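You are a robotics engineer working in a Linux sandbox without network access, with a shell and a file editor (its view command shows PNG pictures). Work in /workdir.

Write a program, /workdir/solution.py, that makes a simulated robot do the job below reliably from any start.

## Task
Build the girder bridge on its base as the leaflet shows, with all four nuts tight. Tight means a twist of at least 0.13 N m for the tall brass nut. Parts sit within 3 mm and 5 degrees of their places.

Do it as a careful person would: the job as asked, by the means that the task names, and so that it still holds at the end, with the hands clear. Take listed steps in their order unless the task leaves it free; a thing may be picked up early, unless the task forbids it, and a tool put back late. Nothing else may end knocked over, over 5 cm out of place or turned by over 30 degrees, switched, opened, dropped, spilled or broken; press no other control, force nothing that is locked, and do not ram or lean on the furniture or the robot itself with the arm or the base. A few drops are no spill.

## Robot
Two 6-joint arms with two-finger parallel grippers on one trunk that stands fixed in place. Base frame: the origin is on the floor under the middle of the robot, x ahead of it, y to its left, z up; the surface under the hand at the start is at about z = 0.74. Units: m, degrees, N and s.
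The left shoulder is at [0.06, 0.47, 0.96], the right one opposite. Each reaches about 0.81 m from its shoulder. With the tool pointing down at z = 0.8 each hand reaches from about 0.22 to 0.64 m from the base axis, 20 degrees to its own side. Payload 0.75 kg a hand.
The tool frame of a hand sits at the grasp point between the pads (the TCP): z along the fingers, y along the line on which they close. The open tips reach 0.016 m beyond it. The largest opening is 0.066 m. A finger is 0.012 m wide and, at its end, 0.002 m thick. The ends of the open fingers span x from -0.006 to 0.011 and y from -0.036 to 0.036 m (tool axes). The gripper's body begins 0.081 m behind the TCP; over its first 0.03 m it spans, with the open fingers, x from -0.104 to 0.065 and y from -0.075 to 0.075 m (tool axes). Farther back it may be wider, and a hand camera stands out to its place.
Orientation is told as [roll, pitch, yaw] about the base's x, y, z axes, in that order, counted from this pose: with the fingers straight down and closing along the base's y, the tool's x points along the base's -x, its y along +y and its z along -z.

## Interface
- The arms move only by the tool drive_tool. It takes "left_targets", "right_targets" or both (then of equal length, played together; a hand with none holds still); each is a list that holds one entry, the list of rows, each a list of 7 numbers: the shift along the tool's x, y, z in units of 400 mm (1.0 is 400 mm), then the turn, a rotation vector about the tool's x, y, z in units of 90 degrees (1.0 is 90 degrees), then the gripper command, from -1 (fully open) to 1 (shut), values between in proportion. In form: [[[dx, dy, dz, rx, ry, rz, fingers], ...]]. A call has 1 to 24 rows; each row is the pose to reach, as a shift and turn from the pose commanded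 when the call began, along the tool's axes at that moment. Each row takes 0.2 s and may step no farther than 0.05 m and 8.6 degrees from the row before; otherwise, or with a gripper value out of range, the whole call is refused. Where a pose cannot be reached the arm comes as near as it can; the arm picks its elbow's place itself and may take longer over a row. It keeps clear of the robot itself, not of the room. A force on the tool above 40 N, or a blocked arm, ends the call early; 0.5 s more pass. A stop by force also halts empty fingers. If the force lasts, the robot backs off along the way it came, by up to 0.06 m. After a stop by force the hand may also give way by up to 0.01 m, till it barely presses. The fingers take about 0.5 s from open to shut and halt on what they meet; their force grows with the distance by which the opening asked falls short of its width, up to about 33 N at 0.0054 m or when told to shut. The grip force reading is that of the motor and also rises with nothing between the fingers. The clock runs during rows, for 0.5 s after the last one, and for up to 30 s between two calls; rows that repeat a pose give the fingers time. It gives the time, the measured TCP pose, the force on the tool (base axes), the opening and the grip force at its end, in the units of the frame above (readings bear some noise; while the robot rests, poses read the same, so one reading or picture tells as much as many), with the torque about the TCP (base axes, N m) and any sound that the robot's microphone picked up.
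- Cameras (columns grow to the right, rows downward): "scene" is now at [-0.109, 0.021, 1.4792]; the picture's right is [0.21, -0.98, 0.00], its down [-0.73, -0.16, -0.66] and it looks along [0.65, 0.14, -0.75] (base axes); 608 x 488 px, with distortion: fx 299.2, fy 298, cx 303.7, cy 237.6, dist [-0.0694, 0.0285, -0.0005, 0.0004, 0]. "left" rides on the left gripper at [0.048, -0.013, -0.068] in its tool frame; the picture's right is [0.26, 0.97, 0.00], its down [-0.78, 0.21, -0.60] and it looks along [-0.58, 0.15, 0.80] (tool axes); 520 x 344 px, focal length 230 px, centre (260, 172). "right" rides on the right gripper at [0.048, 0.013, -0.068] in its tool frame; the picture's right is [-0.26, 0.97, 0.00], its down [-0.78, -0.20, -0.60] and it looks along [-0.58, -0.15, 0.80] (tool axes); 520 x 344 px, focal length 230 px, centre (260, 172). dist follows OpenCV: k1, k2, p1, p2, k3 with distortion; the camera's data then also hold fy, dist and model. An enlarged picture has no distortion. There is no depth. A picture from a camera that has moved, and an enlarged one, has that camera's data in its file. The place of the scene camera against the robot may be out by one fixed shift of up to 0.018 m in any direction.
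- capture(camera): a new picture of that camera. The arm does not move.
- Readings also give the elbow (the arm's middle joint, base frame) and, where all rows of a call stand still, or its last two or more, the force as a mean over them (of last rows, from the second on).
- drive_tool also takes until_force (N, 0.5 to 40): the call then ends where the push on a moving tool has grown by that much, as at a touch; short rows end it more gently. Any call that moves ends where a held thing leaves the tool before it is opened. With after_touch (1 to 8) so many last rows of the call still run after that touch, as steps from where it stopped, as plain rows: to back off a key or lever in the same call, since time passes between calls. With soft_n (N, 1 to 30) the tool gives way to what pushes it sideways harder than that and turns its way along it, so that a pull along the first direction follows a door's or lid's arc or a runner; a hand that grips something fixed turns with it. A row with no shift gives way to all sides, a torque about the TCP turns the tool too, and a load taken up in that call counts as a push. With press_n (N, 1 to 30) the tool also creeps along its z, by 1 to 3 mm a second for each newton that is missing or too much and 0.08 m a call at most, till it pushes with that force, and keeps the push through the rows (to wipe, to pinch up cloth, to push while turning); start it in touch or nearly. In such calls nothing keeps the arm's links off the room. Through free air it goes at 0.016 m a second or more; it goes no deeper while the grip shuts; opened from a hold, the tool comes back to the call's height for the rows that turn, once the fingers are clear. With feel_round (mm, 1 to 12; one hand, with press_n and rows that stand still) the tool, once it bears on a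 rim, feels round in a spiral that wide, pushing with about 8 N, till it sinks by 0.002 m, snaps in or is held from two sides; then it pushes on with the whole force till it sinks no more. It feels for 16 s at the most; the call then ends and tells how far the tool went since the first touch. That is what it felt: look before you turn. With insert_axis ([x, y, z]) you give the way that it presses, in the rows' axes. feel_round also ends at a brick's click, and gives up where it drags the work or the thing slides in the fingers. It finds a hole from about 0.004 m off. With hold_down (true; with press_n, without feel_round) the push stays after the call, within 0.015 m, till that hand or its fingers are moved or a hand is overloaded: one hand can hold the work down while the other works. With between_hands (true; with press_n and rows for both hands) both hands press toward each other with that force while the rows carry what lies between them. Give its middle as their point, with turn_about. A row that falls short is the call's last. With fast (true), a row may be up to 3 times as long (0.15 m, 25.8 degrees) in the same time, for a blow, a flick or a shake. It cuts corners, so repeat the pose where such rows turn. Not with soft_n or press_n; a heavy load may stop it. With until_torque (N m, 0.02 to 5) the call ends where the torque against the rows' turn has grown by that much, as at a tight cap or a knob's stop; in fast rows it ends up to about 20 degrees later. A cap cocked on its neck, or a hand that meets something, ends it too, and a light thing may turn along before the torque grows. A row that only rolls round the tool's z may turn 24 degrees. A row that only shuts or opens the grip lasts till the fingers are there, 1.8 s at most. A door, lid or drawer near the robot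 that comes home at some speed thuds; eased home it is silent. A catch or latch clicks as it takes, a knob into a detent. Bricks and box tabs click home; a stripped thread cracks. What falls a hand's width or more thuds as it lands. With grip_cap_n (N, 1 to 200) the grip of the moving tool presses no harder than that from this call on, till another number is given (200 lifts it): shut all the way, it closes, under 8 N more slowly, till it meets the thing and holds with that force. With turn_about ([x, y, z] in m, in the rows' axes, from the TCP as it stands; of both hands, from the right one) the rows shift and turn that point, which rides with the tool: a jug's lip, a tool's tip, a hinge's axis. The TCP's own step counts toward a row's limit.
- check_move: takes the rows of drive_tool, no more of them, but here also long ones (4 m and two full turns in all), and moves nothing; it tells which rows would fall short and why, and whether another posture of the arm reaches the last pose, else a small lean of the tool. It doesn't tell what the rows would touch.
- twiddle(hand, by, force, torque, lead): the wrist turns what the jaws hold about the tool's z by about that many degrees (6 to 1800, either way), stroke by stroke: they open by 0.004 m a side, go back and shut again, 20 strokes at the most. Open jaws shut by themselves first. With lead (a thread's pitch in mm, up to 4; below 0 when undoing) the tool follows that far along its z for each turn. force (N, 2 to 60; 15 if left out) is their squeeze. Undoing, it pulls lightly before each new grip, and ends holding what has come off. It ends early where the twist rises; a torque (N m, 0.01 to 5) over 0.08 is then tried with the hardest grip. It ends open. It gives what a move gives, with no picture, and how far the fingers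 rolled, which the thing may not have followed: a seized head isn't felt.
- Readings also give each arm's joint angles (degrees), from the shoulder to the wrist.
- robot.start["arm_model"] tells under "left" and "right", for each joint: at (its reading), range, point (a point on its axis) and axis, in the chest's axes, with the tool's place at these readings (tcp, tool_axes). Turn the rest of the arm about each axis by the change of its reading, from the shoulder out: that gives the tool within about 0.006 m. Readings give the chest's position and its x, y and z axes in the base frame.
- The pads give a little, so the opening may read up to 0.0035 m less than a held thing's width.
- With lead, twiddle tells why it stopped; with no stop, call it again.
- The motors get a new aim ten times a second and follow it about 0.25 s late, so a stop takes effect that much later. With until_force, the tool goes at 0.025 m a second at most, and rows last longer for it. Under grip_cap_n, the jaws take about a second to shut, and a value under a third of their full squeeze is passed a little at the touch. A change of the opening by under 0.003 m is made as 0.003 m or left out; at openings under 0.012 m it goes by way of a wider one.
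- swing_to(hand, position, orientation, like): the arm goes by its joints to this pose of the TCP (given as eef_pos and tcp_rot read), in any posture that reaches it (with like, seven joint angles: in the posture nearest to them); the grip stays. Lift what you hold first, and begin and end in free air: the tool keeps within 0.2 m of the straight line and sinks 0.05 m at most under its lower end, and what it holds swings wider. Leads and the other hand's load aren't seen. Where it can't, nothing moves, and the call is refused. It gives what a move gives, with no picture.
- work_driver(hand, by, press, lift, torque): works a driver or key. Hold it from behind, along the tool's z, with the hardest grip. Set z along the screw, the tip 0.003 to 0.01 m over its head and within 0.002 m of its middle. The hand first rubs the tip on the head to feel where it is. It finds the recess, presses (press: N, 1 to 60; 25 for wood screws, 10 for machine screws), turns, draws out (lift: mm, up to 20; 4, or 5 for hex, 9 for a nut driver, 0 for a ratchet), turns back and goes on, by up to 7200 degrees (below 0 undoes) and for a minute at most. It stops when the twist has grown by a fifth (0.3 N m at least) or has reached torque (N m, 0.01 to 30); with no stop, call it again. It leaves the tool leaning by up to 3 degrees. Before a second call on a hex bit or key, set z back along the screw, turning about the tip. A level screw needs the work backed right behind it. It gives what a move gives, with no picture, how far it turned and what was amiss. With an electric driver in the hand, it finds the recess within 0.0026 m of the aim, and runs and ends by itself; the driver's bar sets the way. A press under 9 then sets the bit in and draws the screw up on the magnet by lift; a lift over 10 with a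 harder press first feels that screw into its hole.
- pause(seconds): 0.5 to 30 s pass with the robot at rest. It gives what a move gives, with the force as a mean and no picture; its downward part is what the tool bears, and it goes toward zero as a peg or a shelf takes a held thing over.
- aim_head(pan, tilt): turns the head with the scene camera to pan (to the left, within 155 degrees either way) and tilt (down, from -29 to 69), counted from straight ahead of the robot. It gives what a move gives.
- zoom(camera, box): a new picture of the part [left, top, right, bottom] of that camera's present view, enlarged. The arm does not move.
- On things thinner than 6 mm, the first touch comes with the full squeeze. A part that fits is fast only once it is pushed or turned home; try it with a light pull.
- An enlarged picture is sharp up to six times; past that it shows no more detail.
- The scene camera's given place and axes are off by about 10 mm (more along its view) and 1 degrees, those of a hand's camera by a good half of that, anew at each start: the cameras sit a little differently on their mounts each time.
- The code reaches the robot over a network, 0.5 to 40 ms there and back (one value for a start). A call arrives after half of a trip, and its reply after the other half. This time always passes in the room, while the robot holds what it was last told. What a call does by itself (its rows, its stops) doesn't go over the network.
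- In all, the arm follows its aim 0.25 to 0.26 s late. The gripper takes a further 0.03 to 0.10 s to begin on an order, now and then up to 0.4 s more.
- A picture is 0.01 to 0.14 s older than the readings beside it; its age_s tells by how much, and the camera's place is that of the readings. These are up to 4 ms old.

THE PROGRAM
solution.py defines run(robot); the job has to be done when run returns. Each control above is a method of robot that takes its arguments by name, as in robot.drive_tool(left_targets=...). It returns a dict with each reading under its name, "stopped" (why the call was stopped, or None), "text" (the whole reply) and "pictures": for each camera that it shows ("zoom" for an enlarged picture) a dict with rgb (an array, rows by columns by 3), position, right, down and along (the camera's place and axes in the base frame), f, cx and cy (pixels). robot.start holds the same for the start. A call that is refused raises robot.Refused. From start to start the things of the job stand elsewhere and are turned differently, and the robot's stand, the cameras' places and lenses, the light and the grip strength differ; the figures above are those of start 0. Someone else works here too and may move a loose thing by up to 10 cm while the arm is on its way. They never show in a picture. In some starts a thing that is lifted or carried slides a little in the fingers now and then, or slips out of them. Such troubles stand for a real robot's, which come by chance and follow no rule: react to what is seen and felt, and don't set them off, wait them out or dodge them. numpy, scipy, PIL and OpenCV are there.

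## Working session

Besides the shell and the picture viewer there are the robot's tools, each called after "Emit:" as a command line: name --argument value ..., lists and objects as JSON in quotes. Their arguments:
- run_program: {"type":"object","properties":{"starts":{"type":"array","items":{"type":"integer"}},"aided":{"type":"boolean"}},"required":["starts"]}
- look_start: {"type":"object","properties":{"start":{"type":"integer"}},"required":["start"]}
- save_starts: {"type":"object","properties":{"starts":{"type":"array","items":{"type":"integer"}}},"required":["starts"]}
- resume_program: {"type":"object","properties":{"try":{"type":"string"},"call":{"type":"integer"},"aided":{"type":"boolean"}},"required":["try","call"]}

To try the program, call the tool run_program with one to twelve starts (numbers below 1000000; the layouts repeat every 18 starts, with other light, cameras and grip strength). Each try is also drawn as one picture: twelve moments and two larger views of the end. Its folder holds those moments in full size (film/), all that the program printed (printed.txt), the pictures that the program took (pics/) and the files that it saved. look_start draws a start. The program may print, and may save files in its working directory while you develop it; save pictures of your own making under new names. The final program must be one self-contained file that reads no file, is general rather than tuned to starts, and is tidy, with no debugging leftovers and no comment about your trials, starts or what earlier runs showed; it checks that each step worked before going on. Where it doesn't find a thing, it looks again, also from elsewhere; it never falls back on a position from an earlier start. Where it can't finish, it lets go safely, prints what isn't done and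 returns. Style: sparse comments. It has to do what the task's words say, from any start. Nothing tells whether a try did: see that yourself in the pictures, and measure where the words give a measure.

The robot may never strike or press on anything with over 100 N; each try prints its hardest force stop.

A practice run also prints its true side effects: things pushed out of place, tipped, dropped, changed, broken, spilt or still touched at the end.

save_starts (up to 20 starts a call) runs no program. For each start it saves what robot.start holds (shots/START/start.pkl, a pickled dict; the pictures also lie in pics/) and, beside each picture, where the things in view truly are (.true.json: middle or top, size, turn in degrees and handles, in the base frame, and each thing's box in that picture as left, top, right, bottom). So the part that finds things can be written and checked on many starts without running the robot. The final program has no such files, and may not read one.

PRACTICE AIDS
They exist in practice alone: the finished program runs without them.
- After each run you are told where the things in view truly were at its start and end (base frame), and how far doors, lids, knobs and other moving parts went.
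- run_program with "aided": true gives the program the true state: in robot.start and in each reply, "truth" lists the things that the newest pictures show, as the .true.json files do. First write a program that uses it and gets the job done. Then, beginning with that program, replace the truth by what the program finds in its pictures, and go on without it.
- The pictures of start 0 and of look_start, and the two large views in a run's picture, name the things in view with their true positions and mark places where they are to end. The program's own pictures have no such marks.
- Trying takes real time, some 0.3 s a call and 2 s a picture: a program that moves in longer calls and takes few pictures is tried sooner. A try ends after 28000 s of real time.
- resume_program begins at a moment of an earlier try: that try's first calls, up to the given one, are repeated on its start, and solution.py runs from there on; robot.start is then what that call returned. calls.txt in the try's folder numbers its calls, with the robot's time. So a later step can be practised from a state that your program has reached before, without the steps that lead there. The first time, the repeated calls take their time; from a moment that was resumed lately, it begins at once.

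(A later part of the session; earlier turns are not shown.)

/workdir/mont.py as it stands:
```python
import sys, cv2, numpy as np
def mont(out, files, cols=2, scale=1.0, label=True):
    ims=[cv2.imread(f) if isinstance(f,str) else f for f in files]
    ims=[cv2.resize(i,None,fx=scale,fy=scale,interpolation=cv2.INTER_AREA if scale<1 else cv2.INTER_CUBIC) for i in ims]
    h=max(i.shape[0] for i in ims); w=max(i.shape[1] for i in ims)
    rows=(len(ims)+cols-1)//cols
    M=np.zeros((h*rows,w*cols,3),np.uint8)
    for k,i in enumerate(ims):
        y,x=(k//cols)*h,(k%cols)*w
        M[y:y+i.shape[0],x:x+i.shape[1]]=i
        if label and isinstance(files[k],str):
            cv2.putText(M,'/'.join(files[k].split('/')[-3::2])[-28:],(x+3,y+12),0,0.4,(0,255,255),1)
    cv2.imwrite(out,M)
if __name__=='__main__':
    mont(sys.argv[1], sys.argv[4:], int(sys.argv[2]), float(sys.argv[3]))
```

View /workdir/v/a.png

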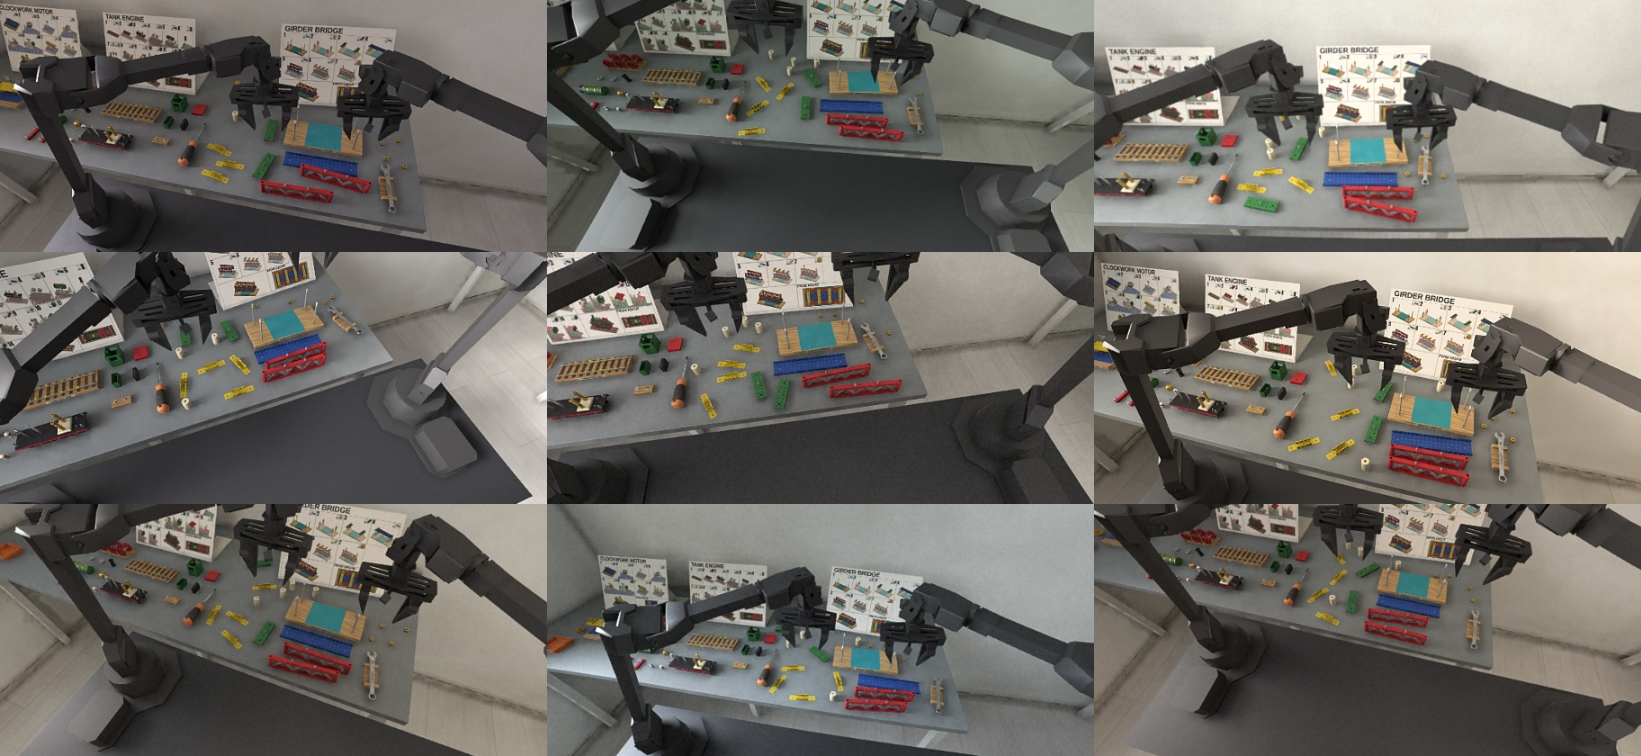

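View /workdir/v/b.png

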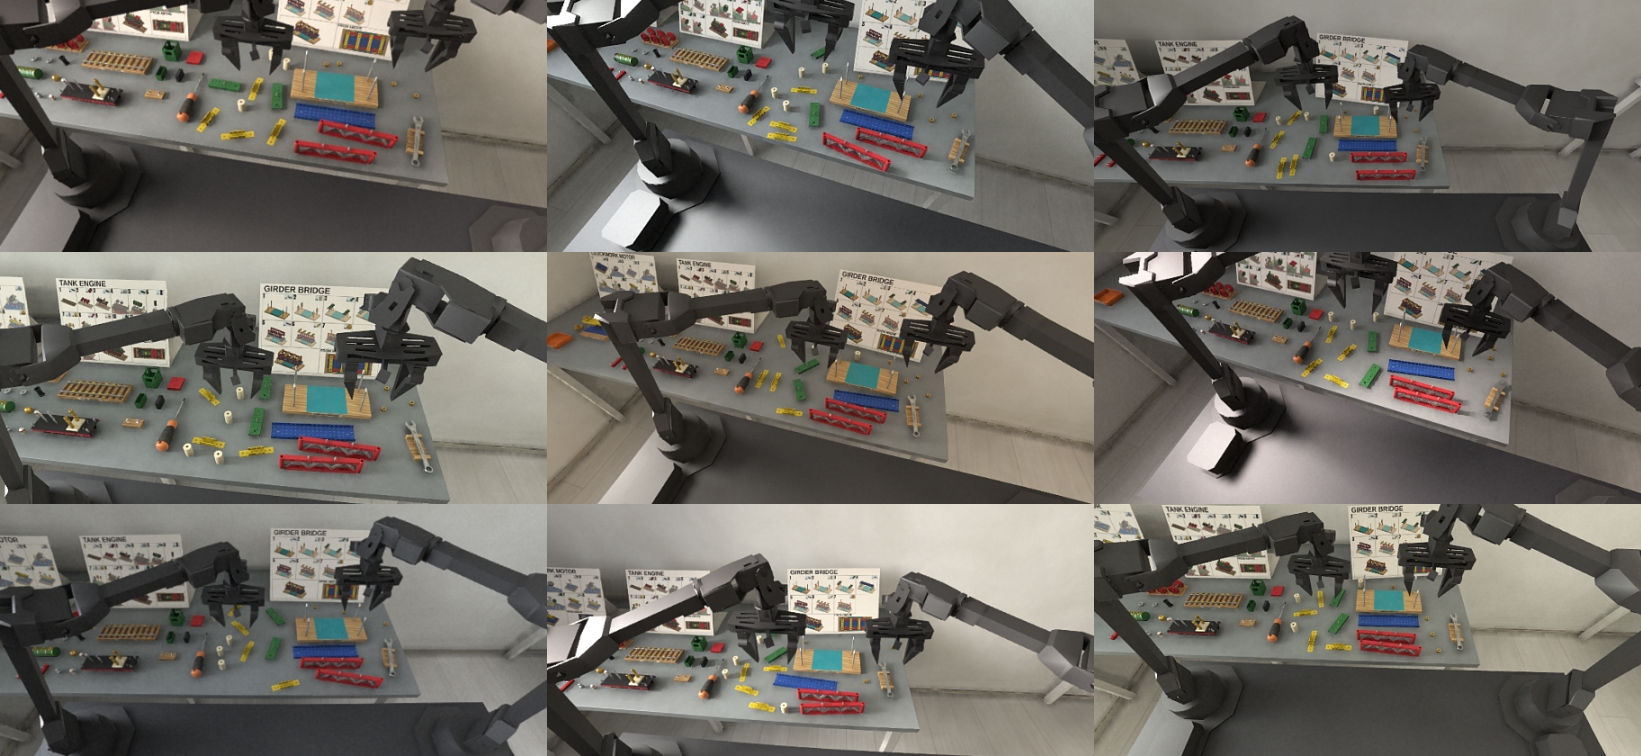

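```bash
cd /workdir; cat > solution.py <<'EOF'
import numpy as np, os, time, sys
from scipy.spatial.transform import Rotation as Rot
R0=np.diag([-1.,1,-1])
def rot(rpy): return Rot.from_euler('xyz',rpy,degrees=True).as_matrix()@R0
class A:
    def __init__(s,robot,side):
        s.r=robot;s.side=side;s.last=robot.start;s.g=-1
        s.p=np.array(robot.start[side+'_eef_pos']);s.R=rot(robot.start[side+'_tcp_rot'])
    def go(s,p,rpy=None,g=None,step=0.04,hold=0,**kw):
        R=s.R if rpy is None else rot(rpy)
        if g is not None:s.g=g
        d=s.R.T@(np.array(p)-s.p);w=Rot.from_matrix(s.R.T@R).as_rotvec(degrees=True)
        n=max(1,int(np.ceil(max(np.linalg.norm(d)/step,np.linalg.norm(w)/8))))
        rows=[[*(d*k/n/0.4),*(w*k/n/90),s.g] for k in range(1,n+1)]
        rows+=[rows[-1]]*hold
        t=time.time()
        r=s.r.drive_tool(**{s.side+'_targets':[rows]},**kw)
        s.p=np.array(p,float);s.R=R;s.last=r
        q=np.array(r[s.side+'_eef_pos'])
        print(s.side,'cmd',np.round(s.p,4),'err mm',np.round((q-s.p)*1e3,1),r[s.side+'_tcp_rot'],'F',r[s.side+'_ft_force'],'J',r[s.side+'_joint angles'],r['stopped'],'clock',r['clock'],'%.2fs'%(time.time()-t), list(r.get('pictures',{})))
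        return r
def run(robot):
    print(os.getcwd(), os.listdir('.'), os.path.exists('/workdir/mont.py'), os.cpu_count(), time.ctime())
    L=A(robot,'left');R=A(robot,'right')
    R.go([0.35,-0.3,1.0],[0,0,0])
    L.go([0.40,0.25,0.9],[0,0,0])
    t=time.time();robot.aim_head(pan=0,tilt=45);print(time.time()-t)
    t=time.time();robot.capture(camera='scene');print(time.time()-t)
    t=time.time();robot.zoom(camera='scene',box=[140,130,320,274]);print(time.time()-t)
    t=time.time();robot.capture(camera='left');print(time.time()-t)
    for i in range(1,9): L.go([0.40+0.001*i,0.25,0.9])
    for i in range(7,-5,-1): L.go([0.40+0.001*i,0.25,0.9])
    for i in range(1,9): L.go([0.396,0.25+0.001*i,0.9])
    for i in range(7,-5,-1): L.go([0.396,0.25+0.001*i,0.9])
    L.go([0.396,0.246,0.9],hold=10)
    L.go([0.45,0.2,0.92],[0,0,0],g=1,hold=3)
    robot.capture(camera='left')
    L.go([0.50,0.14,0.88],[0,-30,-90],g=1)
    robot.capture(camera='scene')
    robot.zoom(camera='scene',box=[160,130,340,274])
    L.go([0.50,0.14,0.76],g=1)
    L.go([0.50,0.09,0.753],g=1,step=0.004)
    r=robot.capture(camera='scene')
    print([t for t in r['truth'] if 'base' in t['name']])
    print(time.ctime())
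EOF
```

```text
(no output)
```

Emit:
run_program --starts '[0]' --aided true

```text
start 0: the program ran to its end; ended at 44 s after 55 calls; force stops 0; side effects: bridge base is still touched; picture: runs/003_start0/film.png
truly, at the start (base frame, m): bridge base middle [0.528, -0.025, 0.798], turned -90.0 degrees; cream pier middle [0.651, 0.213, 0.758], turned 172.0 degrees; cream pier middle [0.695, 0.276, 0.758], turned -94.0 degrees; cream pier middle [0.559, 0.312, 0.758], turned -140.0 degrees; cream pier middle [0.624, 0.13, 0.758], turned 175.0 degrees; green cross girder middle [0.527, 0.168, 0.75], turned 3.0 degrees; green cross girder middle [0.368, 0.154, 0.75], turned -14.0 degrees; blue bridge deck middle [0.413, -0.025, 0.746], turned -90.0 degrees; red side truss middle [0.352, -0.072, 0.77], turned 83.0 degrees; red side truss middle [0.284, 0.038, 0.77], turned 91.0 degrees; yellow top tie middle [0.3, 0.303, 0.746], turned -102.0 degrees; yellow top tie middle [0.406, 0.326, 0.746], turned -105.0 degrees; yellow top tie middle [0.744, 0.364, 0.746], turned 18.0 degrees; yellow top tie middle [0.351, 0.269, 0.746], turned -88.0 degrees; tall brass nut middle [0.476, -0.239, 0.745], turned 135.0 degrees; tall brass nut middle [0.542, -0.232, 0.745], turned -141.0 degrees
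truly, at the end (base frame, m): bridge base middle [0.529, -0.044, 0.798], turned -89.0 degrees; cream pier middle [0.559, 0.312, 0.758], turned -140.0 degrees; cream pier middle [0.624, 0.13, 0.758], turned 175.0 degrees; green cross girder middle [0.527, 0.168, 0.75], turned 3.0 degrees; green cross girder middle [0.368, 0.154, 0.75], turned -14.0 degrees; blue bridge deck middle [0.413, -0.025, 0.746], turned -90.0 degrees; red side truss middle [0.352, -0.072, 0.77], turned 83.0 degrees; red side truss middle [0.284, 0.038, 0.77], turned 91.0 degrees; yellow top tie middle [0.3, 0.303, 0.746], turned -102.0 degrees; yellow top tie middle [0.406, 0.326, 0.746], turned -105.0 degrees; yellow top tie middle [0.744, 0.364, 0.746], turned 18.0 degrees; yellow top tie middle [0.351, 0.269, 0.746], turned -88.0 degrees; tall brass nut middle [0.476, -0.239, 0.745], turned 135.0 degrees; tall brass nut middle [0.542, -0.232, 0.745], turned -141.0 degrees; tall brass nut middle [0.568, -0.289, 0.745], turned 56.0 degrees; tall brass nut middle [0.455, -0.3, 0.745], turned 158.0 degrees
 -0.5 -3.9] [0.0, 0.7, 0.1] F [2.2, -1.3, -2.9] J [32.6, 14.8, 0.0, 102.8, 0.4, 63.0, 32.5] None clock 26.4 0.72s []
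left cmd [0.396 0.254 0.9  ] err mm [-1.4  0.6 -3.9] [0.0, 0.7, 0.1] F [1.6, 0.0, -2.6] J [32.6, 14.8, 0.0, 102.8, 0.4, 63.0, 32.4] None clock 27.2 0.43s []
left cmd [0.396 0.253 0.9  ] err mm [-1.5  1.7 -3.9] [0.1, 0.7, 0.1] F [-0.9, 1.3, -2.4] J [32.6, 14.8, 0.0, 102.8, 0.4, 63.1, 32.5] None clock 27.9 0.43s []
left cmd [0.396 0.252 0.9  ] err mm [-1.7  1.8 -3.7] [0.0, 0.7, 0.1] F [-1.9, 2.9, -2.7] J [32.7, 14.8, 0.0, 102.7, 0.4, 63.1, 32.6] None clock 28.6 0.43s []
left cmd [0.396 0.251 0.9  ] err mm [-1.4  2.6 -3.4] [0.0, 0.7, 0.1] F [-2.6, 2.1, -2.7] J [32.7, 14.8, 0.0, 102.6, 0.4, 63.1, 32.6] None clock 29.3 0.42s []
left cmd [0.396 0.25  0.9  ] err mm [-2.2  1.8 -2.8] [0.0, 0.6, 0.0] F [-2.1, 3.3, -2.8] J [33.0, 14.8, 0.0, 102.6, 0.4, 63.1, 32.8] None clock 30.0 0.39s []
left cmd [0.396 0.249 0.9  ] err mm [-2.6  2.  -2.7] [0.0, 0.6, 0.0] F [-2.4, 2.5, -1.6] J [33.1, 14.8, 0.0, 102.5, 0.4, 63.2, 32.9] None clock 30.8 0.49s []
left cmd [0.396 0.248 0.9  ] err mm [-2.   1.4 -1.3] [-0.1, 0.4, 0.0] F [-3.9, 3.8, -2.0] J [33.3, 14.8, 0.0, 102.2, 0.4, 63.3, 33.1] None clock 31.5 0.69s []
left cmd [0.396 0.247 0.9  ] err mm [-2.3  1.5 -1.1] [-0.1, 0.4, 0.0] F [-3.6, 3.2, -1.8] J [33.4, 14.8, 0.0, 102.2, 0.4, 63.3, 33.2] None clock 32.2 0.42s []
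left cmd [0.396 0.246 0.9  ] err mm [-1.6  2.  -0.2] [-0.2, 0.3, 0.0] F [-3.2, 3.1, -0.3] J [33.4, 14.8, 0.0, 102.0, 0.4, 63.4, 33.2] None clock 32.9 0.46s []
left cmd [0.396 0.246 0.9  ] err mm [-1.7  1.9 -0.2] [-0.2, 0.3, 0.0] F [-3.6, 2.4, -1.4] J [33.4, 14.8, 0.0, 102.0, 0.4, 63.4, 33.3] None clock 35.6 1.41s []
left cmd [0.45 0.2  0.92] err mm [0.4 3.3 1.3] [-0.2, 0.4, 0.1] F [-7.3, 5.8, -1.2] J [34.2, 26.0, 0.0, 80.0, 0.5, 74.2, 34.1] None clock 37.1 0.87s []
left cmd [0.5  0.14 0.88] err mm [-3.5 -2.2  0.8] [-0.3, -29.9, -89.9] F [-8.6, 3.7, 2.1] J [28.0, 34.7, 0.0, 78.6, 32.1, 56.3, -77.7] None clock 40.2 2.05s []
left cmd [0.5  0.14 0.76] err mm [-0.1 -3.3  3.6] [-0.1, -30.1, -89.9] F [-5.0, 3.1, 2.7] J [27.9, 47.2, 0.0, 80.5, 39.3, 44.4, -88.9] None clock 41.3 0.63s []
left cmd [0.5   0.09  0.753] err mm [5.7 8.8 0. ] [0.1, -29.8, -89.3] F [-9.4, 9.2, 2.5] J [31.5, 52.3, 0.0, 72.3, 36.6, 44.7, -82.0] None clock 44.4 3.10s []
[{'name': 'bridge base', 'centre': [0.529, -0.044, 0.798], 'size': [0.27, 0.116, 0.117], 'yaw': -89.0, 'tilt': 0, 'foot_top_z': [0.74, 0.857]}]
Sat Jan  2 14:59:21 2027
```

```bash
cd /workdir; cat runs/002_start0/printed.txt | cut -c1-230; ls runs/002_start0/pics
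```

```text
cat: runs/002_start0/printed.txt: No such file or directory
ls: cannot access 'runs/002_start0/pics': No such file or directory
```

```bash
cd /workdir; cat runs/003_start0/printed.txt | cut -c1-200 | head -32; ls runs/003_start0/pics;P=runs/003_start0/pics; python3 mont.py v/a.png 2 1 $P/*zoom.png $P/0[0-9][1-9]_left.png $P/0[1-9]0_left.png
```

```text
/workdir/runs/003_start0 ['.link', 'solution.py', 'printed.txt', 'pics'] True 2 Sat Jan  2 14:58:47 2027
right cmd [ 0.35 -0.3   1.  ] err mm [ 2.   3.3 -1. ] [0.3, 0.1, -0.1] F [7.6, 4.0, 0.8] J [30.5, -2.5, 0.0, 104.7, 0.3, 77.8, 30.5] None clock 1.6 0.94s []
left cmd [0.4  0.25 0.9 ] err mm [ 1.2 -2.9  5. ] [-0.5, -0.1, 0.3] F [0.3, -0.4, 3.2] J [33.0, 15.1, 0.0, 100.5, 0.4, 64.1, 33.0] None clock 3.1 0.91s []
0.7375571727752686
0.6082630157470703
0.49781155586242676
0.26763200759887695
left cmd [0.401 0.25  0.9  ] err mm [ 0.1 -2.7  3.3] [-0.5, 0.0, 0.1] F [-1.2, 0.3, 2.7] J [33.0, 15.3, 0.0, 100.6, 0.5, 63.9, 32.8] None clock 5.0 0.45s []
left cmd [0.402 0.25  0.9  ] err mm [-0.9 -2.7  3.2] [-0.5, 0.0, 0.1] F [-1.6, 0.4, 2.3] J [33.0, 15.3, 0.0, 100.6, 0.5, 63.9, 32.8] None clock 5.7 0.37s []
left cmd [0.403 0.25  0.9  ] err mm [-1.4 -2.4  2.9] [-0.5, -0.1, 0.0] F [0.3, -1.7, 1.8] J [32.9, 15.3, 0.0, 100.6, 0.4, 63.8, 32.7] None clock 6.4 0.36s []
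left cmd [0.404 0.25  0.9  ] err mm [-2.3 -2.7  2.6] [-0.5, -0.2, 0.0] F [-1.9, 0.8, 0.8] J [32.9, 15.3, 0.0, 100.6, 0.4, 63.7, 32.7] None clock 7.1 0.37s []
left cmd [0.405 0.25  0.9  ] err mm [-3.  -1.7  1.9] [-0.4, 0.1, 0.0] F [-7.6, 3.4, -0.5] J [32.8, 15.5, 0.0, 100.6, 0.4, 63.9, 32.6] None clock 7.8 0.42s []
left cmd [0.406 0.25  0.9  ] err mm [-4.  -1.5  1.8] [-0.4, 0.1, 0.1] F [-7.1, 2.8, -0.5] J [32.8, 15.5, 0.0, 100.6, 0.4, 63.9, 32.6] None clock 8.6 0.42s []
left cmd [0.407 0.25  0.9  ] err mm [-3.5 -1.9  1.4] [-0.4, 0.1, 0.1] F [-6.2, 2.9, -0.8] J [32.7, 15.8, 0.0, 100.2, 0.4, 63.9, 32.5] None clock 9.3 0.51s []
left cmd [0.408 0.25  0.9  ] err mm [-4.4 -1.9  1.6] [-0.3, 0.1, 0.1] F [-6.2, 4.0, -1.1] J [32.7, 15.8, 0.0, 100.2, 0.4, 64.0, 32.5] None clock 10.0 0.71s []
left cmd [0.407 0.25  0.9  ] err mm [-3.4 -1.9  1.6] [-0.3, 0.1, 0.1] F [-6.9, 3.5, -0.5] J [32.7, 15.8, 0.0, 100.2, 0.4, 64.0, 32.5] None clock 10.7 0.48s []
left cmd [0.406 0.25  0.9  ] err mm [-2.4 -1.9  1.6] [-0.3, 0.1, 0.1] F [-3.4, 1.6, -0.7] J [32.7, 15.8, 0.0, 100.2, 0.4, 64.0, 32.5] None clock 11.4 0.46s []
left cmd [0.405 0.25  0.9  ] err mm [-1.5 -1.9  1.5] [-0.3, 0.1, 0.1] F [-0.3, 0.0, 1.3] J [32.7, 15.8, 0.0, 100.2, 0.4, 64.0, 32.5] None clock 12.1 0.45s []
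left cmd [0.404 0.25  0.9  ] err mm [-0.3 -1.9  1.5] [-0.4, 0.1, 0.1] F [1.8, -1.3, 0.9] J [32.7, 15.8, 0.0, 100.2, 0.4, 63.9, 32.5] None clock 12.8 0.47s []
left cmd [0.403 0.25  0.9  ] err mm [ 1.1 -2.1  1.6] [-0.5, -0.1, 0.1] F [3.3, -1.0, 0.7] J [32.7, 15.8, 0.0, 100.2, 0.4, 63.8, 32.5] None clock 13.6 0.44s []
left cmd [0.402 0.25  0.9  ] err mm [ 1.5 -1.5  0.4] [-0.4, 0.0, 0.1] F [5.3, -2.6, 0.0] J [32.7, 15.8, 0.0, 100.4, 0.4, 63.7, 32.5] None clock 14.3 0.45s []
left cmd [0.401 0.25  0.9  ] err mm [ 2.3 -1.2  0. ] [-0.4, 0.1, 0.1] F [4.0, -3.1, 0.6] J [32.7, 15.8, 0.0, 100.5, 0.4, 63.6, 32.5] None clock 15.0 0.44s []
left cmd [0.4  0.25 0.9 ] err mm [ 1.4 -0.3 -1.5] [-0.2, 0.3, 0.1] F [5.6, -2.5, -0.1] J [32.7, 15.8, 0.0, 100.8, 0.4, 63.6, 32.5] None clock 15.7 0.76s []
left cmd [0.399 0.25  0.9  ] err mm [ 2.4 -0.2 -1.6] [-0.2, 0.3, 0.1] F [6.5, -3.6, -0.1] J [32.7, 15.8, 0.0, 100.9, 0.4, 63.6, 32.5] None clock 16.4 0.56s []
left cmd [0.398 0.25  0.9  ] err mm [ 2.2  0.2 -2.9] [-0.1, 0.4, 0.1] F [7.1, -3.9, -1.1] J [32.7, 15.8, 0.0, 101.1, 0.4, 63.4, 32.6] None clock 17.1 0.47s []
left cmd [0.397 0.25  0.9  ] err mm [ 1.6  0.4 -3.4] [-0.1, 0.5, 0.1] F [7.6, -3.7, -1.2] J [32.8, 15.6, 0.0, 101.5, 0.4, 63.4, 32.6] None clock 17.9 0.49s []
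left cmd [0.396 0.25  0.9  ] err mm [ 1.2  0.9 -3.6] [-0.1, 0.5, 0.1] F [7.9, -3.4, -2.3] J [32.9, 15.4, 0.0, 101.8, 0.4, 63.2, 32.7] None clock 18.6 0.36s []
left cmd [0.396 0.251 0.9  ] err mm [ 1.2 -0.1 -3.6] [-0.1, 0.5, 0.1] F [7.9, -3.9, -1.5] J [32.9, 15.4, 0.0, 101.8, 0.4, 63.2, 32.7] None clock 19.3 0.39s []
left cmd [0.396 0.252 0.9  ] err mm [ 0.6 -0.8 -2.7] [-0.1, 0.5, 0.1] F [6.8, -4.3, -1.8] J [32.9, 15.2, 0.0, 102.0, 0.4, 63.2, 32.7] None clock 20.0 0.41s []
left cmd [0.396 0.253 0.9  ] err mm [ 0.6 -1.9 -2.7] [-0.1, 0.5, 0.1] F [7.6, -4.4, -0.6] J [32.9, 15.2, 0.0, 102.0, 0.4, 63.2, 32.7] None clock 20.7 0.44s []
left cmd [0.396 0.254 0.9  ] err mm [ 0.1 -2.7 -3.2] [-0.1, 0.5, 0.1] F [7.0, -4.2, -1.7] J [32.9, 15.1, 0.0, 102.1, 0.4, 63.2, 32.7] None clock 21.4 0.71s []
left cmd [0.396 0.255 0.9  ] err mm [-0.3 -3.4 -3.4] [0.0, 0.6, 0.1] F [7.3, -5.3, -1.9] J [32.9, 15.1, 0.0, 102.3, 0.4, 63.1, 32.7] None clock 22.1 0.42s []
000_left.json
000_left.png
000_right.json
000_right.png
000_scene.json
000_scene.png
004_scene.json
004_scene.png
005_zoom.json
005_zoom.png
006_left.json
006_left.png
055_left.json
055_left.png
057_scene.json
057_scene.png
058_zoom.json
058_zoom.png
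061_scene.json
061_scene.png[ WARN:0@0.045] global loadsave.cpp:275 findDecoder imread_('runs/003_start0/pics/0[1-9]0_left.png'): can't open/read file: check file path/integrity
Traceback (most recent call last):
  File "/workdir/mont.py", line 15, in <module>
    mont(sys.argv[1], sys.argv[4:], int(sys.argv[2]), float(sys.argv[3]))
    ~~~~^^^^^^^^^^^^^^^^^^^^^^^^^^^^^^^^^^^^^^^^^^^^^^^^^^^^^^^^^^^^^^^^^
  File "/workdir/mont.py", line 4, in mont
    ims=[cv2.resize(i,None,fx=scale,fy=scale,interpolation=cv2.INTER_AREA if scale<1 else cv2.INTER_CUBIC) for i in ims]
         ~~~~~~~~~~^^^^^^^^^^^^^^^^^^^^^^^^^^^^^^^^^^^^^^^^^^^^^^^^^^^^^^^^^^^^^^^^^^^^^^^^^^^^^^^^^^^^^^^
cv2.error: OpenCV(4.12.0) /io/opencv/modules/imgproc/src/resize.cpp:4208: error: (-215:Assertion failed) !ssize.empty() in function 'resize'
```

View /workdir/v/a.png

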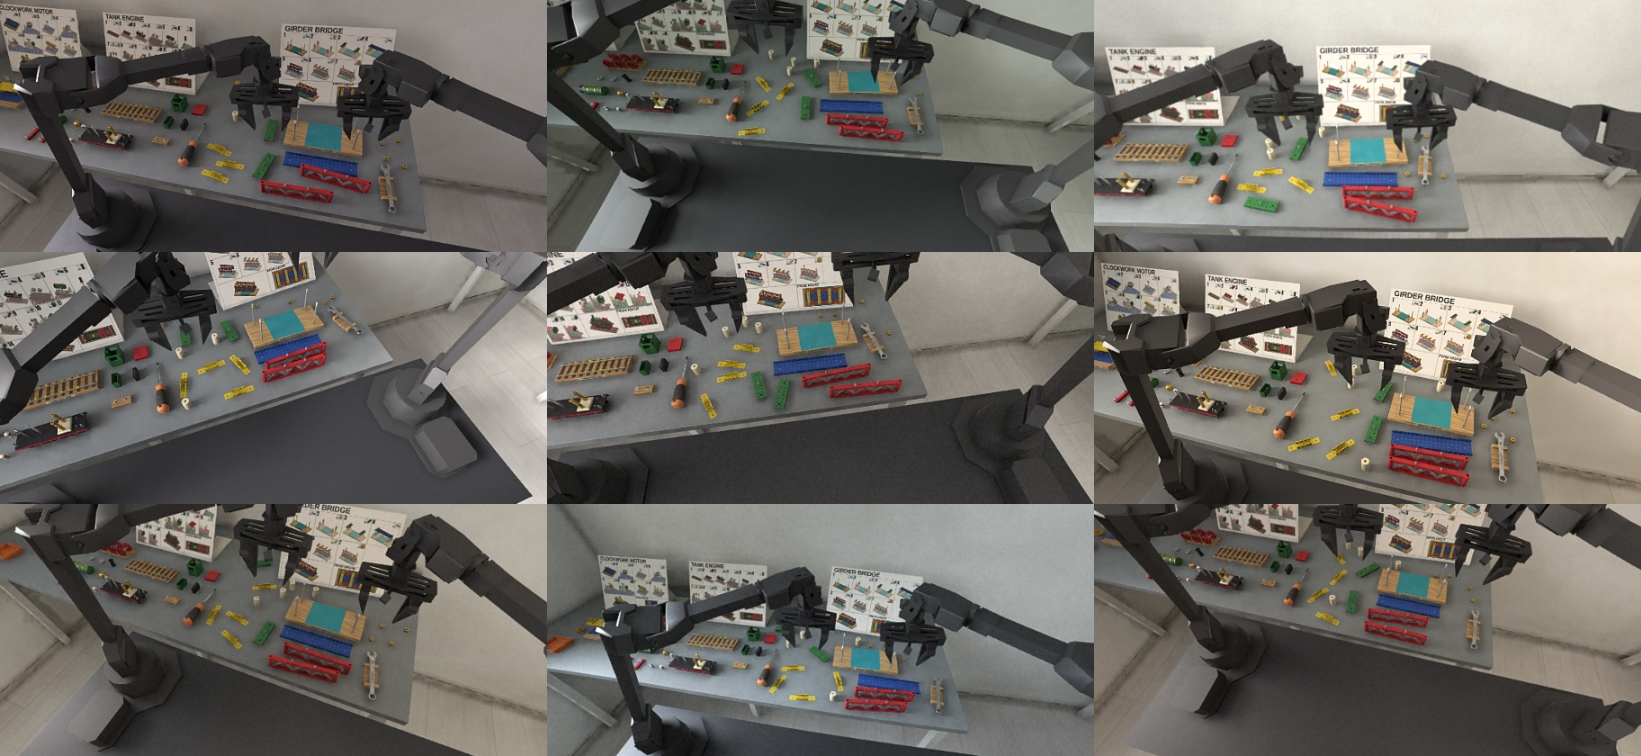

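```bash
cd /workdir; P=runs/003_start0/pics; python3 mont.py v/a.png 2 1 $P/*zoom.png $P/006_left.png $P/055_left.png
```

```text
(no output)
```

View /workdir/v/a.png

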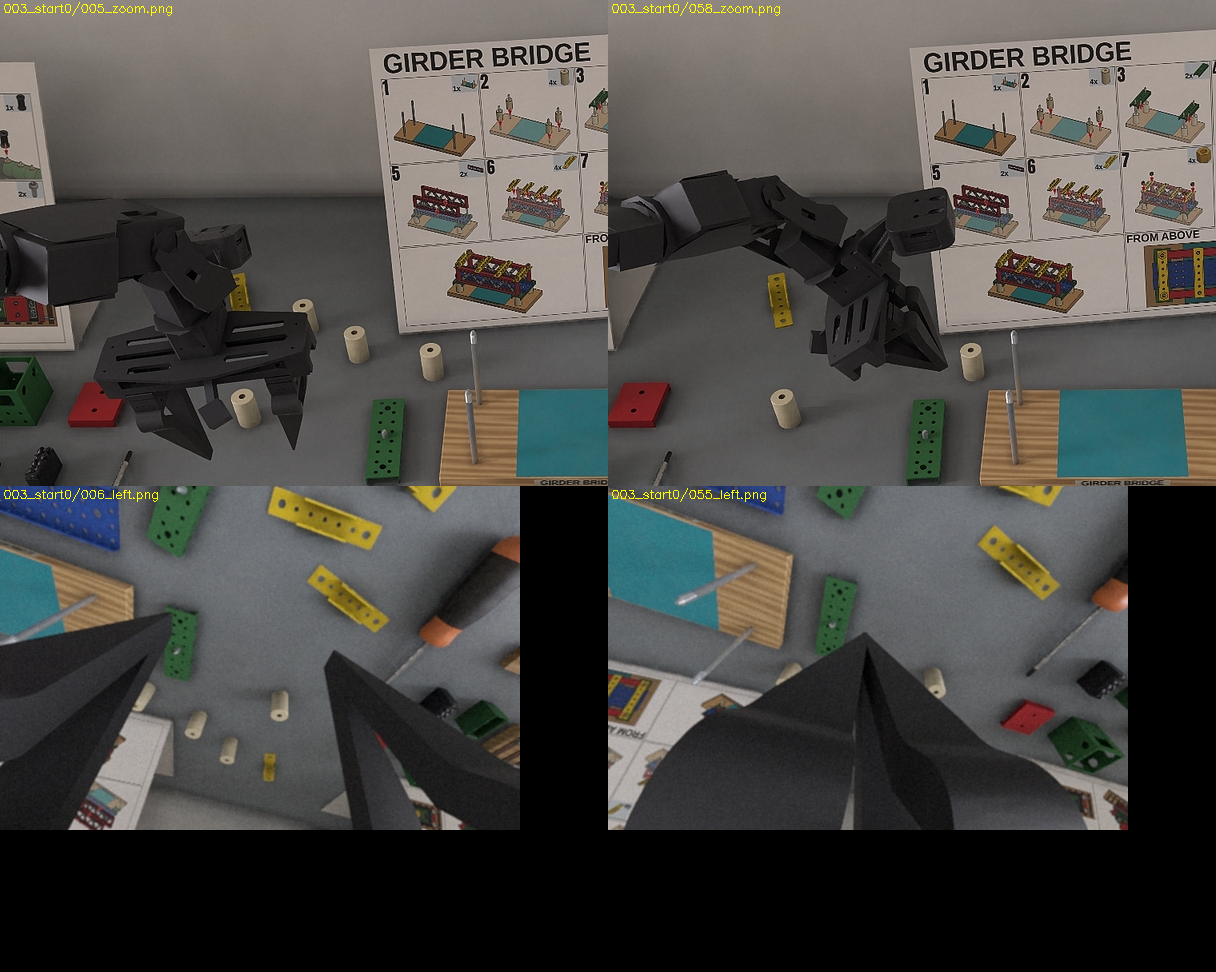

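```bash
cd /workdir
cat > dev0.py <<'EOF'
import numpy as np, time, pickle
from scipy.spatial.transform import Rotation as Rot
R0=np.diag([-1.,1,-1])
def rot(rpy): return Rot.from_euler('xyz',rpy,degrees=True).as_matrix()@R0
CAM={'left':(np.array([0.048,-0.013,-0.068]),np.array([[0.26,0.97,0],[-0.78,0.21,-0.6],[-0.58,0.15,0.8]])),
     'right':(np.array([0.048,0.013,-0.068]),np.array([[-0.26,0.97,0],[-0.78,-0.2,-0.6],[-0.58,-0.15,0.8]]))}
LOG=[]
class A:
    def __init__(s,robot,side):
        s.r=robot;s.side=side;s.last=robot.start;s.g=-1
        s.p=np.array(robot.start[side+'_eef_pos']);s.R=rot(robot.start[side+'_tcp_rot'])
    def go(s,p,rpy=None,g=None,step=0.04,hold=0,**kw):
        R=s.R if rpy is None else rot(rpy)
        if g is not None:s.g=g
        d=s.R.T@(np.array(p)-s.p);w=Rot.from_matrix(s.R.T@R).as_rotvec(degrees=True)
        n=max(1,int(np.ceil(max(np.linalg.norm(d)/step,np.linalg.norm(w)/8))))
        rows=[[*(d*k/n/0.4),*(w*k/n/90),s.g] for k in range(1,n+1)]
        rows+=[rows[-1]]*hold
        r=s.r.drive_tool(**{s.side+'_targets':[rows]},**kw)
        s.p=np.array(p,float);s.R=R;s.last=r
        q=np.array(r[s.side+'_eef_pos'])
        LOG.append(('go',s.side,s.p.copy(),s.R.copy(),r))
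        print(s.side,'cmd',np.round(s.p,3),'err',np.round((q-s.p)*1e3,1),r[s.side+'_tcp_rot'],r['stopped'])
        return r
    def look(s,t,dist,rpy,px=(260,95),z=(2,),tag=''):
        o,ax=CAM[s.side]; ray=ax.T@np.array([(px[0]-260)/230,(px[1]-172)/230,1]); ray/=np.linalg.norm(ray)
        R=rot(rpy); p=np.array(t)-R@(o+dist*ray)
        if np.linalg.norm(p[:2]-s.p[:2])>0.03:
            h=max(p[2],s.p[2],0.92)
            s.go([s.p[0],s.p[1],h]); s.go([p[0],p[1],h],rpy)
        s.go(p,rpy,hold=2)
        r=s.r.capture(camera=s.side); LOG.append(('pic',s.side,tag,r))
        for k in z:
            w,h=260/k,172/k
            u=min(max(px[0],w),520-w); v=min(max(px[1],h),344-h)
            r=s.r.zoom(camera=s.side,box=[u-w,v-h,u+w,v+h]); LOG.append(('pic',s.side,tag,r))
EOF
cat > solution.py <<'EOF'
import sys; sys.path.insert(0,'/workdir')
from dev0 import *
def run(robot):
    L=A(robot,'left');R=A(robot,'right')
    R.go([0.33,-0.4,1.0],[0,0,0]); L.go([0.33,0.4,1.0],[0,0,0])
    LOG.append(('pic','scene','all',robot.capture(camera='scene')))
    for box in ([305,195,415,283],[215,195,325,300],[280,250,420,330],[380,200,470,330],[250,170,350,250]):
        LOG.append(('pic','scene','all',robot.zoom(camera='scene', box=box)))
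    for rpy in ([0,0,0],[0,-30,-40],[0,10,-100]):
        L.look([0.406,0.326,0.746],0.16,rpy,tag='tie',z=(2.5,))
    for rpy in ([0,0,0],[0,-35,-80],[0,10,-100]):
        L.look([0.368,0.154,0.746],0.16,rpy,tag='girder',z=(2.5,))
    for rpy in ([0,0,0],[0,-45,-20],[0,10,-100]):
        L.look([0.559,0.312,0.76],0.16,rpy,tag='pier',z=(5,))
    for d,rpy in ((0.3,[0,-10,-45]),(0.3,[0,-35,-60]),(0.25,[0,-45,-45]),(0.28,[0,-30,-20]),(0.33,[0,-20,-90])):
        L.look([0.528,-0.025,0.79],d,rpy,tag='base',z=(1.6,))
    L.look([0.49,0.076,0.845],0.15,[0,-60,-45],tag='tip',z=(6,))
    L.look([0.284,0.038,0.77],0.2,[0,0,0],tag='truss',z=(1.5,4))
    L.look([0.284,0.11,0.77],0.17,[0,-20,-60],tag='truss',z=(3,))
    L.go([0.33,0.4,1.0],[0,0,0])
    for rpy in ([0,0,0],[0,-45,30],[0,10,100]):
        R.look([0.476,-0.239,0.745],0.15,rpy,tag='nut',z=(6,))
    for d,rpy in ((0.2,[0,10,0]),(0.22,[0,0,80])):
        R.look([0.413,-0.07,0.746],d,rpy,tag='deck',z=(1.5,3))
    for d,rpy in ((0.2,[0,-20,0]),(0.18,[0,10,0]),(0.2,[0,0,80])):
        R.look([0.345,-0.11,0.77],d,rpy,tag='truss',z=(1.5,3))
    for d,rpy in ((0.3,[0,-10,45]),(0.3,[0,-35,60]),(0.25,[0,-45,45]),(0.28,[0,-30,20]),(0.33,[0,-20,90]),(0.3,[0,0,45])):
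        R.look([0.528,-0.025,0.79],d,rpy,tag='base',z=(1.6,))
    pickle.dump(LOG,open('log.pkl','wb'))
EOF
```

```text
(no output)
```

Emit:
run_program --starts '[0]'

```text
start 0: the program ran to its end; ended at 135 s after 166 calls; force stops 0; side effects: none; picture: runs/004_start0/film.png
truly, at the start (base frame, m): bridge base middle [0.528, -0.025, 0.798], turned -90.0 degrees; cream pier middle [0.651, 0.213, 0.758], turned 172.0 degrees; cream pier middle [0.695, 0.276, 0.758], turned -94.0 degrees; cream pier middle [0.559, 0.312, 0.758], turned -140.0 degrees; cream pier middle [0.624, 0.13, 0.758], turned 175.0 degrees; green cross girder middle [0.527, 0.168, 0.75], turned 3.0 degrees; green cross girder middle [0.368, 0.154, 0.75], turned -14.0 degrees; blue bridge deck middle [0.413, -0.025, 0.746], turned -90.0 degrees; red side truss middle [0.352, -0.072, 0.77], turned 83.0 degrees; red side truss middle [0.284, 0.038, 0.77], turned 91.0 degrees; yellow top tie middle [0.3, 0.303, 0.746], turned -102.0 degrees; yellow top tie middle [0.406, 0.326, 0.746], turned -105.0 degrees; yellow top tie middle [0.744, 0.364, 0.746], turned 18.0 degrees; yellow top tie middle [0.351, 0.269, 0.746], turned -88.0 degrees; tall brass nut middle [0.476, -0.239, 0.745], turned 135.0 degrees; tall brass nut middle [0.542, -0.232, 0.745], turned -141.0 degrees
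truly, at the end (base frame, m): bridge base middle [0.528, -0.025, 0.798], turned -90.0 degrees; cream pier middle [0.651, 0.213, 0.758], turned 172.0 degrees; cream pier middle [0.695, 0.276, 0.758], turned -94.0 degrees; cream pier middle [0.559, 0.312, 0.758], turned -140.0 degrees; cream pier middle [0.624, 0.13, 0.758], turned 175.0 degrees; green cross girder middle [0.527, 0.168, 0.75], turned 3.0 degrees; green cross girder middle [0.368, 0.154, 0.75], turned -14.0 degrees; blue bridge deck middle [0.413, -0.025, 0.746], turned -90.0 degrees; red side truss middle [0.352, -0.072, 0.77], turned 83.0 degrees; red side truss middle [0.284, 0.038, 0.77], turned 91.0 degrees; yellow top tie middle [0.3, 0.303, 0.746], turned -102.0 degrees; yellow top tie middle [0.406, 0.326, 0.746], turned -105.0 degrees; yellow top tie middle [0.744, 0.364, 0.746], turned 18.0 degrees; yellow top tie middle [0.351, 0.269, 0.746], turned -88.0 degrees; tall brass nut middle [0.476, -0.239, 0.745], turned 135.0 degrees; tall brass nut middle [0.542, -0.232, 0.745], turned -141.0 degrees
09.1] [0.1, 9.6, 99.3] None
right cmd [ 0.474 -0.224  0.818] err [  2.2  -0.9 113. ] [-0.5, 9.5, 99.7] None
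right cmd [ 0.474 -0.224  0.92 ] err [  1.   -2.6 102.4] [1.0, 10.2, 99.5] None
right cmd [ 0.422 -0.067  0.92 ] err [ 23.2 -69.7 110.1] [0.3, 9.9, 42.5] None
right cmd [ 0.422 -0.067  0.868] err [ 23.8 -68.8  98.8] [0.3, 10.6, 42.5] None
right cmd [ 0.406 -0.088  0.887] err [ 39.9 -70.2 101.7] [0.5, -0.1, 122.3] None
right cmd [ 0.406 -0.088  0.92 ] err [ 37.2 -72.7  98.1] [1.1, -0.1, 122.2] None
right cmd [ 0.292 -0.107  0.92 ] err [  81.9 -142.8  107.4] [0.4, -20.1, 42.9] None
right cmd [ 0.292 -0.107  0.88 ] err [  80.8 -144.3  113.4] [0.3, -21.0, 42.2] None
right cmd [ 0.292 -0.107  0.92 ] err [  79.2 -145.2   99.8] [0.5, -19.4, 42.5] None
right cmd [ 0.357 -0.109  0.92 ] err [  65.  -102.5  107.8] [0.4, 9.5, 42.3] None
right cmd [ 0.357 -0.109  0.873] err [  68.4 -100.   114.7] [0.3, 8.9, 42.3] None
right cmd [ 0.34  -0.122  0.892] err [  80.4 -106.1  102.9] [0.4, -0.4, 122.0] None
right cmd [ 0.34  -0.122  0.996] err [  76.4 -109.4  107.3] [-0.1, -0.4, 122.0] None
right cmd [ 0.464 -0.074  0.996] err [ -1.8 -74.9 105. ] [-0.3, -7.1, 96.7] None
right cmd [ 0.464 -0.074  0.996] err [ -1.5 -74.5 107.8] [-0.8, -7.4, 96.6] None
right cmd [ 0.464 -0.074  0.996] err [ -1.5 -74.5 107.8] [-0.8, -7.4, 96.6] None
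right cmd [ 0.439 -0.158  0.996] err [ 74.3 -60.1 110.4] [0.5, -32.3, 110.7] None
right cmd [ 0.439 -0.158  0.943] err [ 76.2 -57.7 104.2] [1.1, -32.9, 111.0] None
right cmd [ 0.439 -0.158  0.943] err [ 76.2 -57.7 104.2] [1.1, -32.9, 111.0] None
right cmd [ 0.425 -0.119  0.943] err [ 51.2 -86.3 104.4] [-0.1, -42.3, 97.2] None
right cmd [ 0.425 -0.119  0.89 ] err [ 48.1 -89.3 115.5] [-1.3, -42.7, 97.8] None
right cmd [ 0.425 -0.119  0.943] err [ 48.7 -89.   97.7] [1.1, -42.6, 96.0] None
right cmd [ 0.402 -0.061  0.943] err [  12.5 -125.8  105. ] [-1.3, -28.0, 72.8] None
right cmd [ 0.402 -0.061  0.943] err [  12.4 -126.7  104.5] [-1.4, -27.9, 72.5] None
right cmd [ 0.402 -0.061  1.003] err [   9.9 -125.    97.2] [-0.9, -27.4, 72.1] None
right cmd [ 0.515 -0.158  1.003] err [-28.  -12.3 107.9] [-1.2, -22.0, 108.5] None
right cmd [ 0.515 -0.158  1.003] err [-27.7 -12.2 109.8] [-1.5, -22.1, 108.9] None
right cmd [ 0.515 -0.158  1.007] err [-28.7 -12.3 109.4] [-1.8, -22.2, 109.5] None
right cmd [ 0.49  -0.048  1.007] err [ -15.1 -103.4  108.3] [0.3, -18.4, 99.5] None
right cmd [ 0.49  -0.048  1.007] err [ -14.8 -103.7  108.2] [0.3, -18.3, 99.2] None
```

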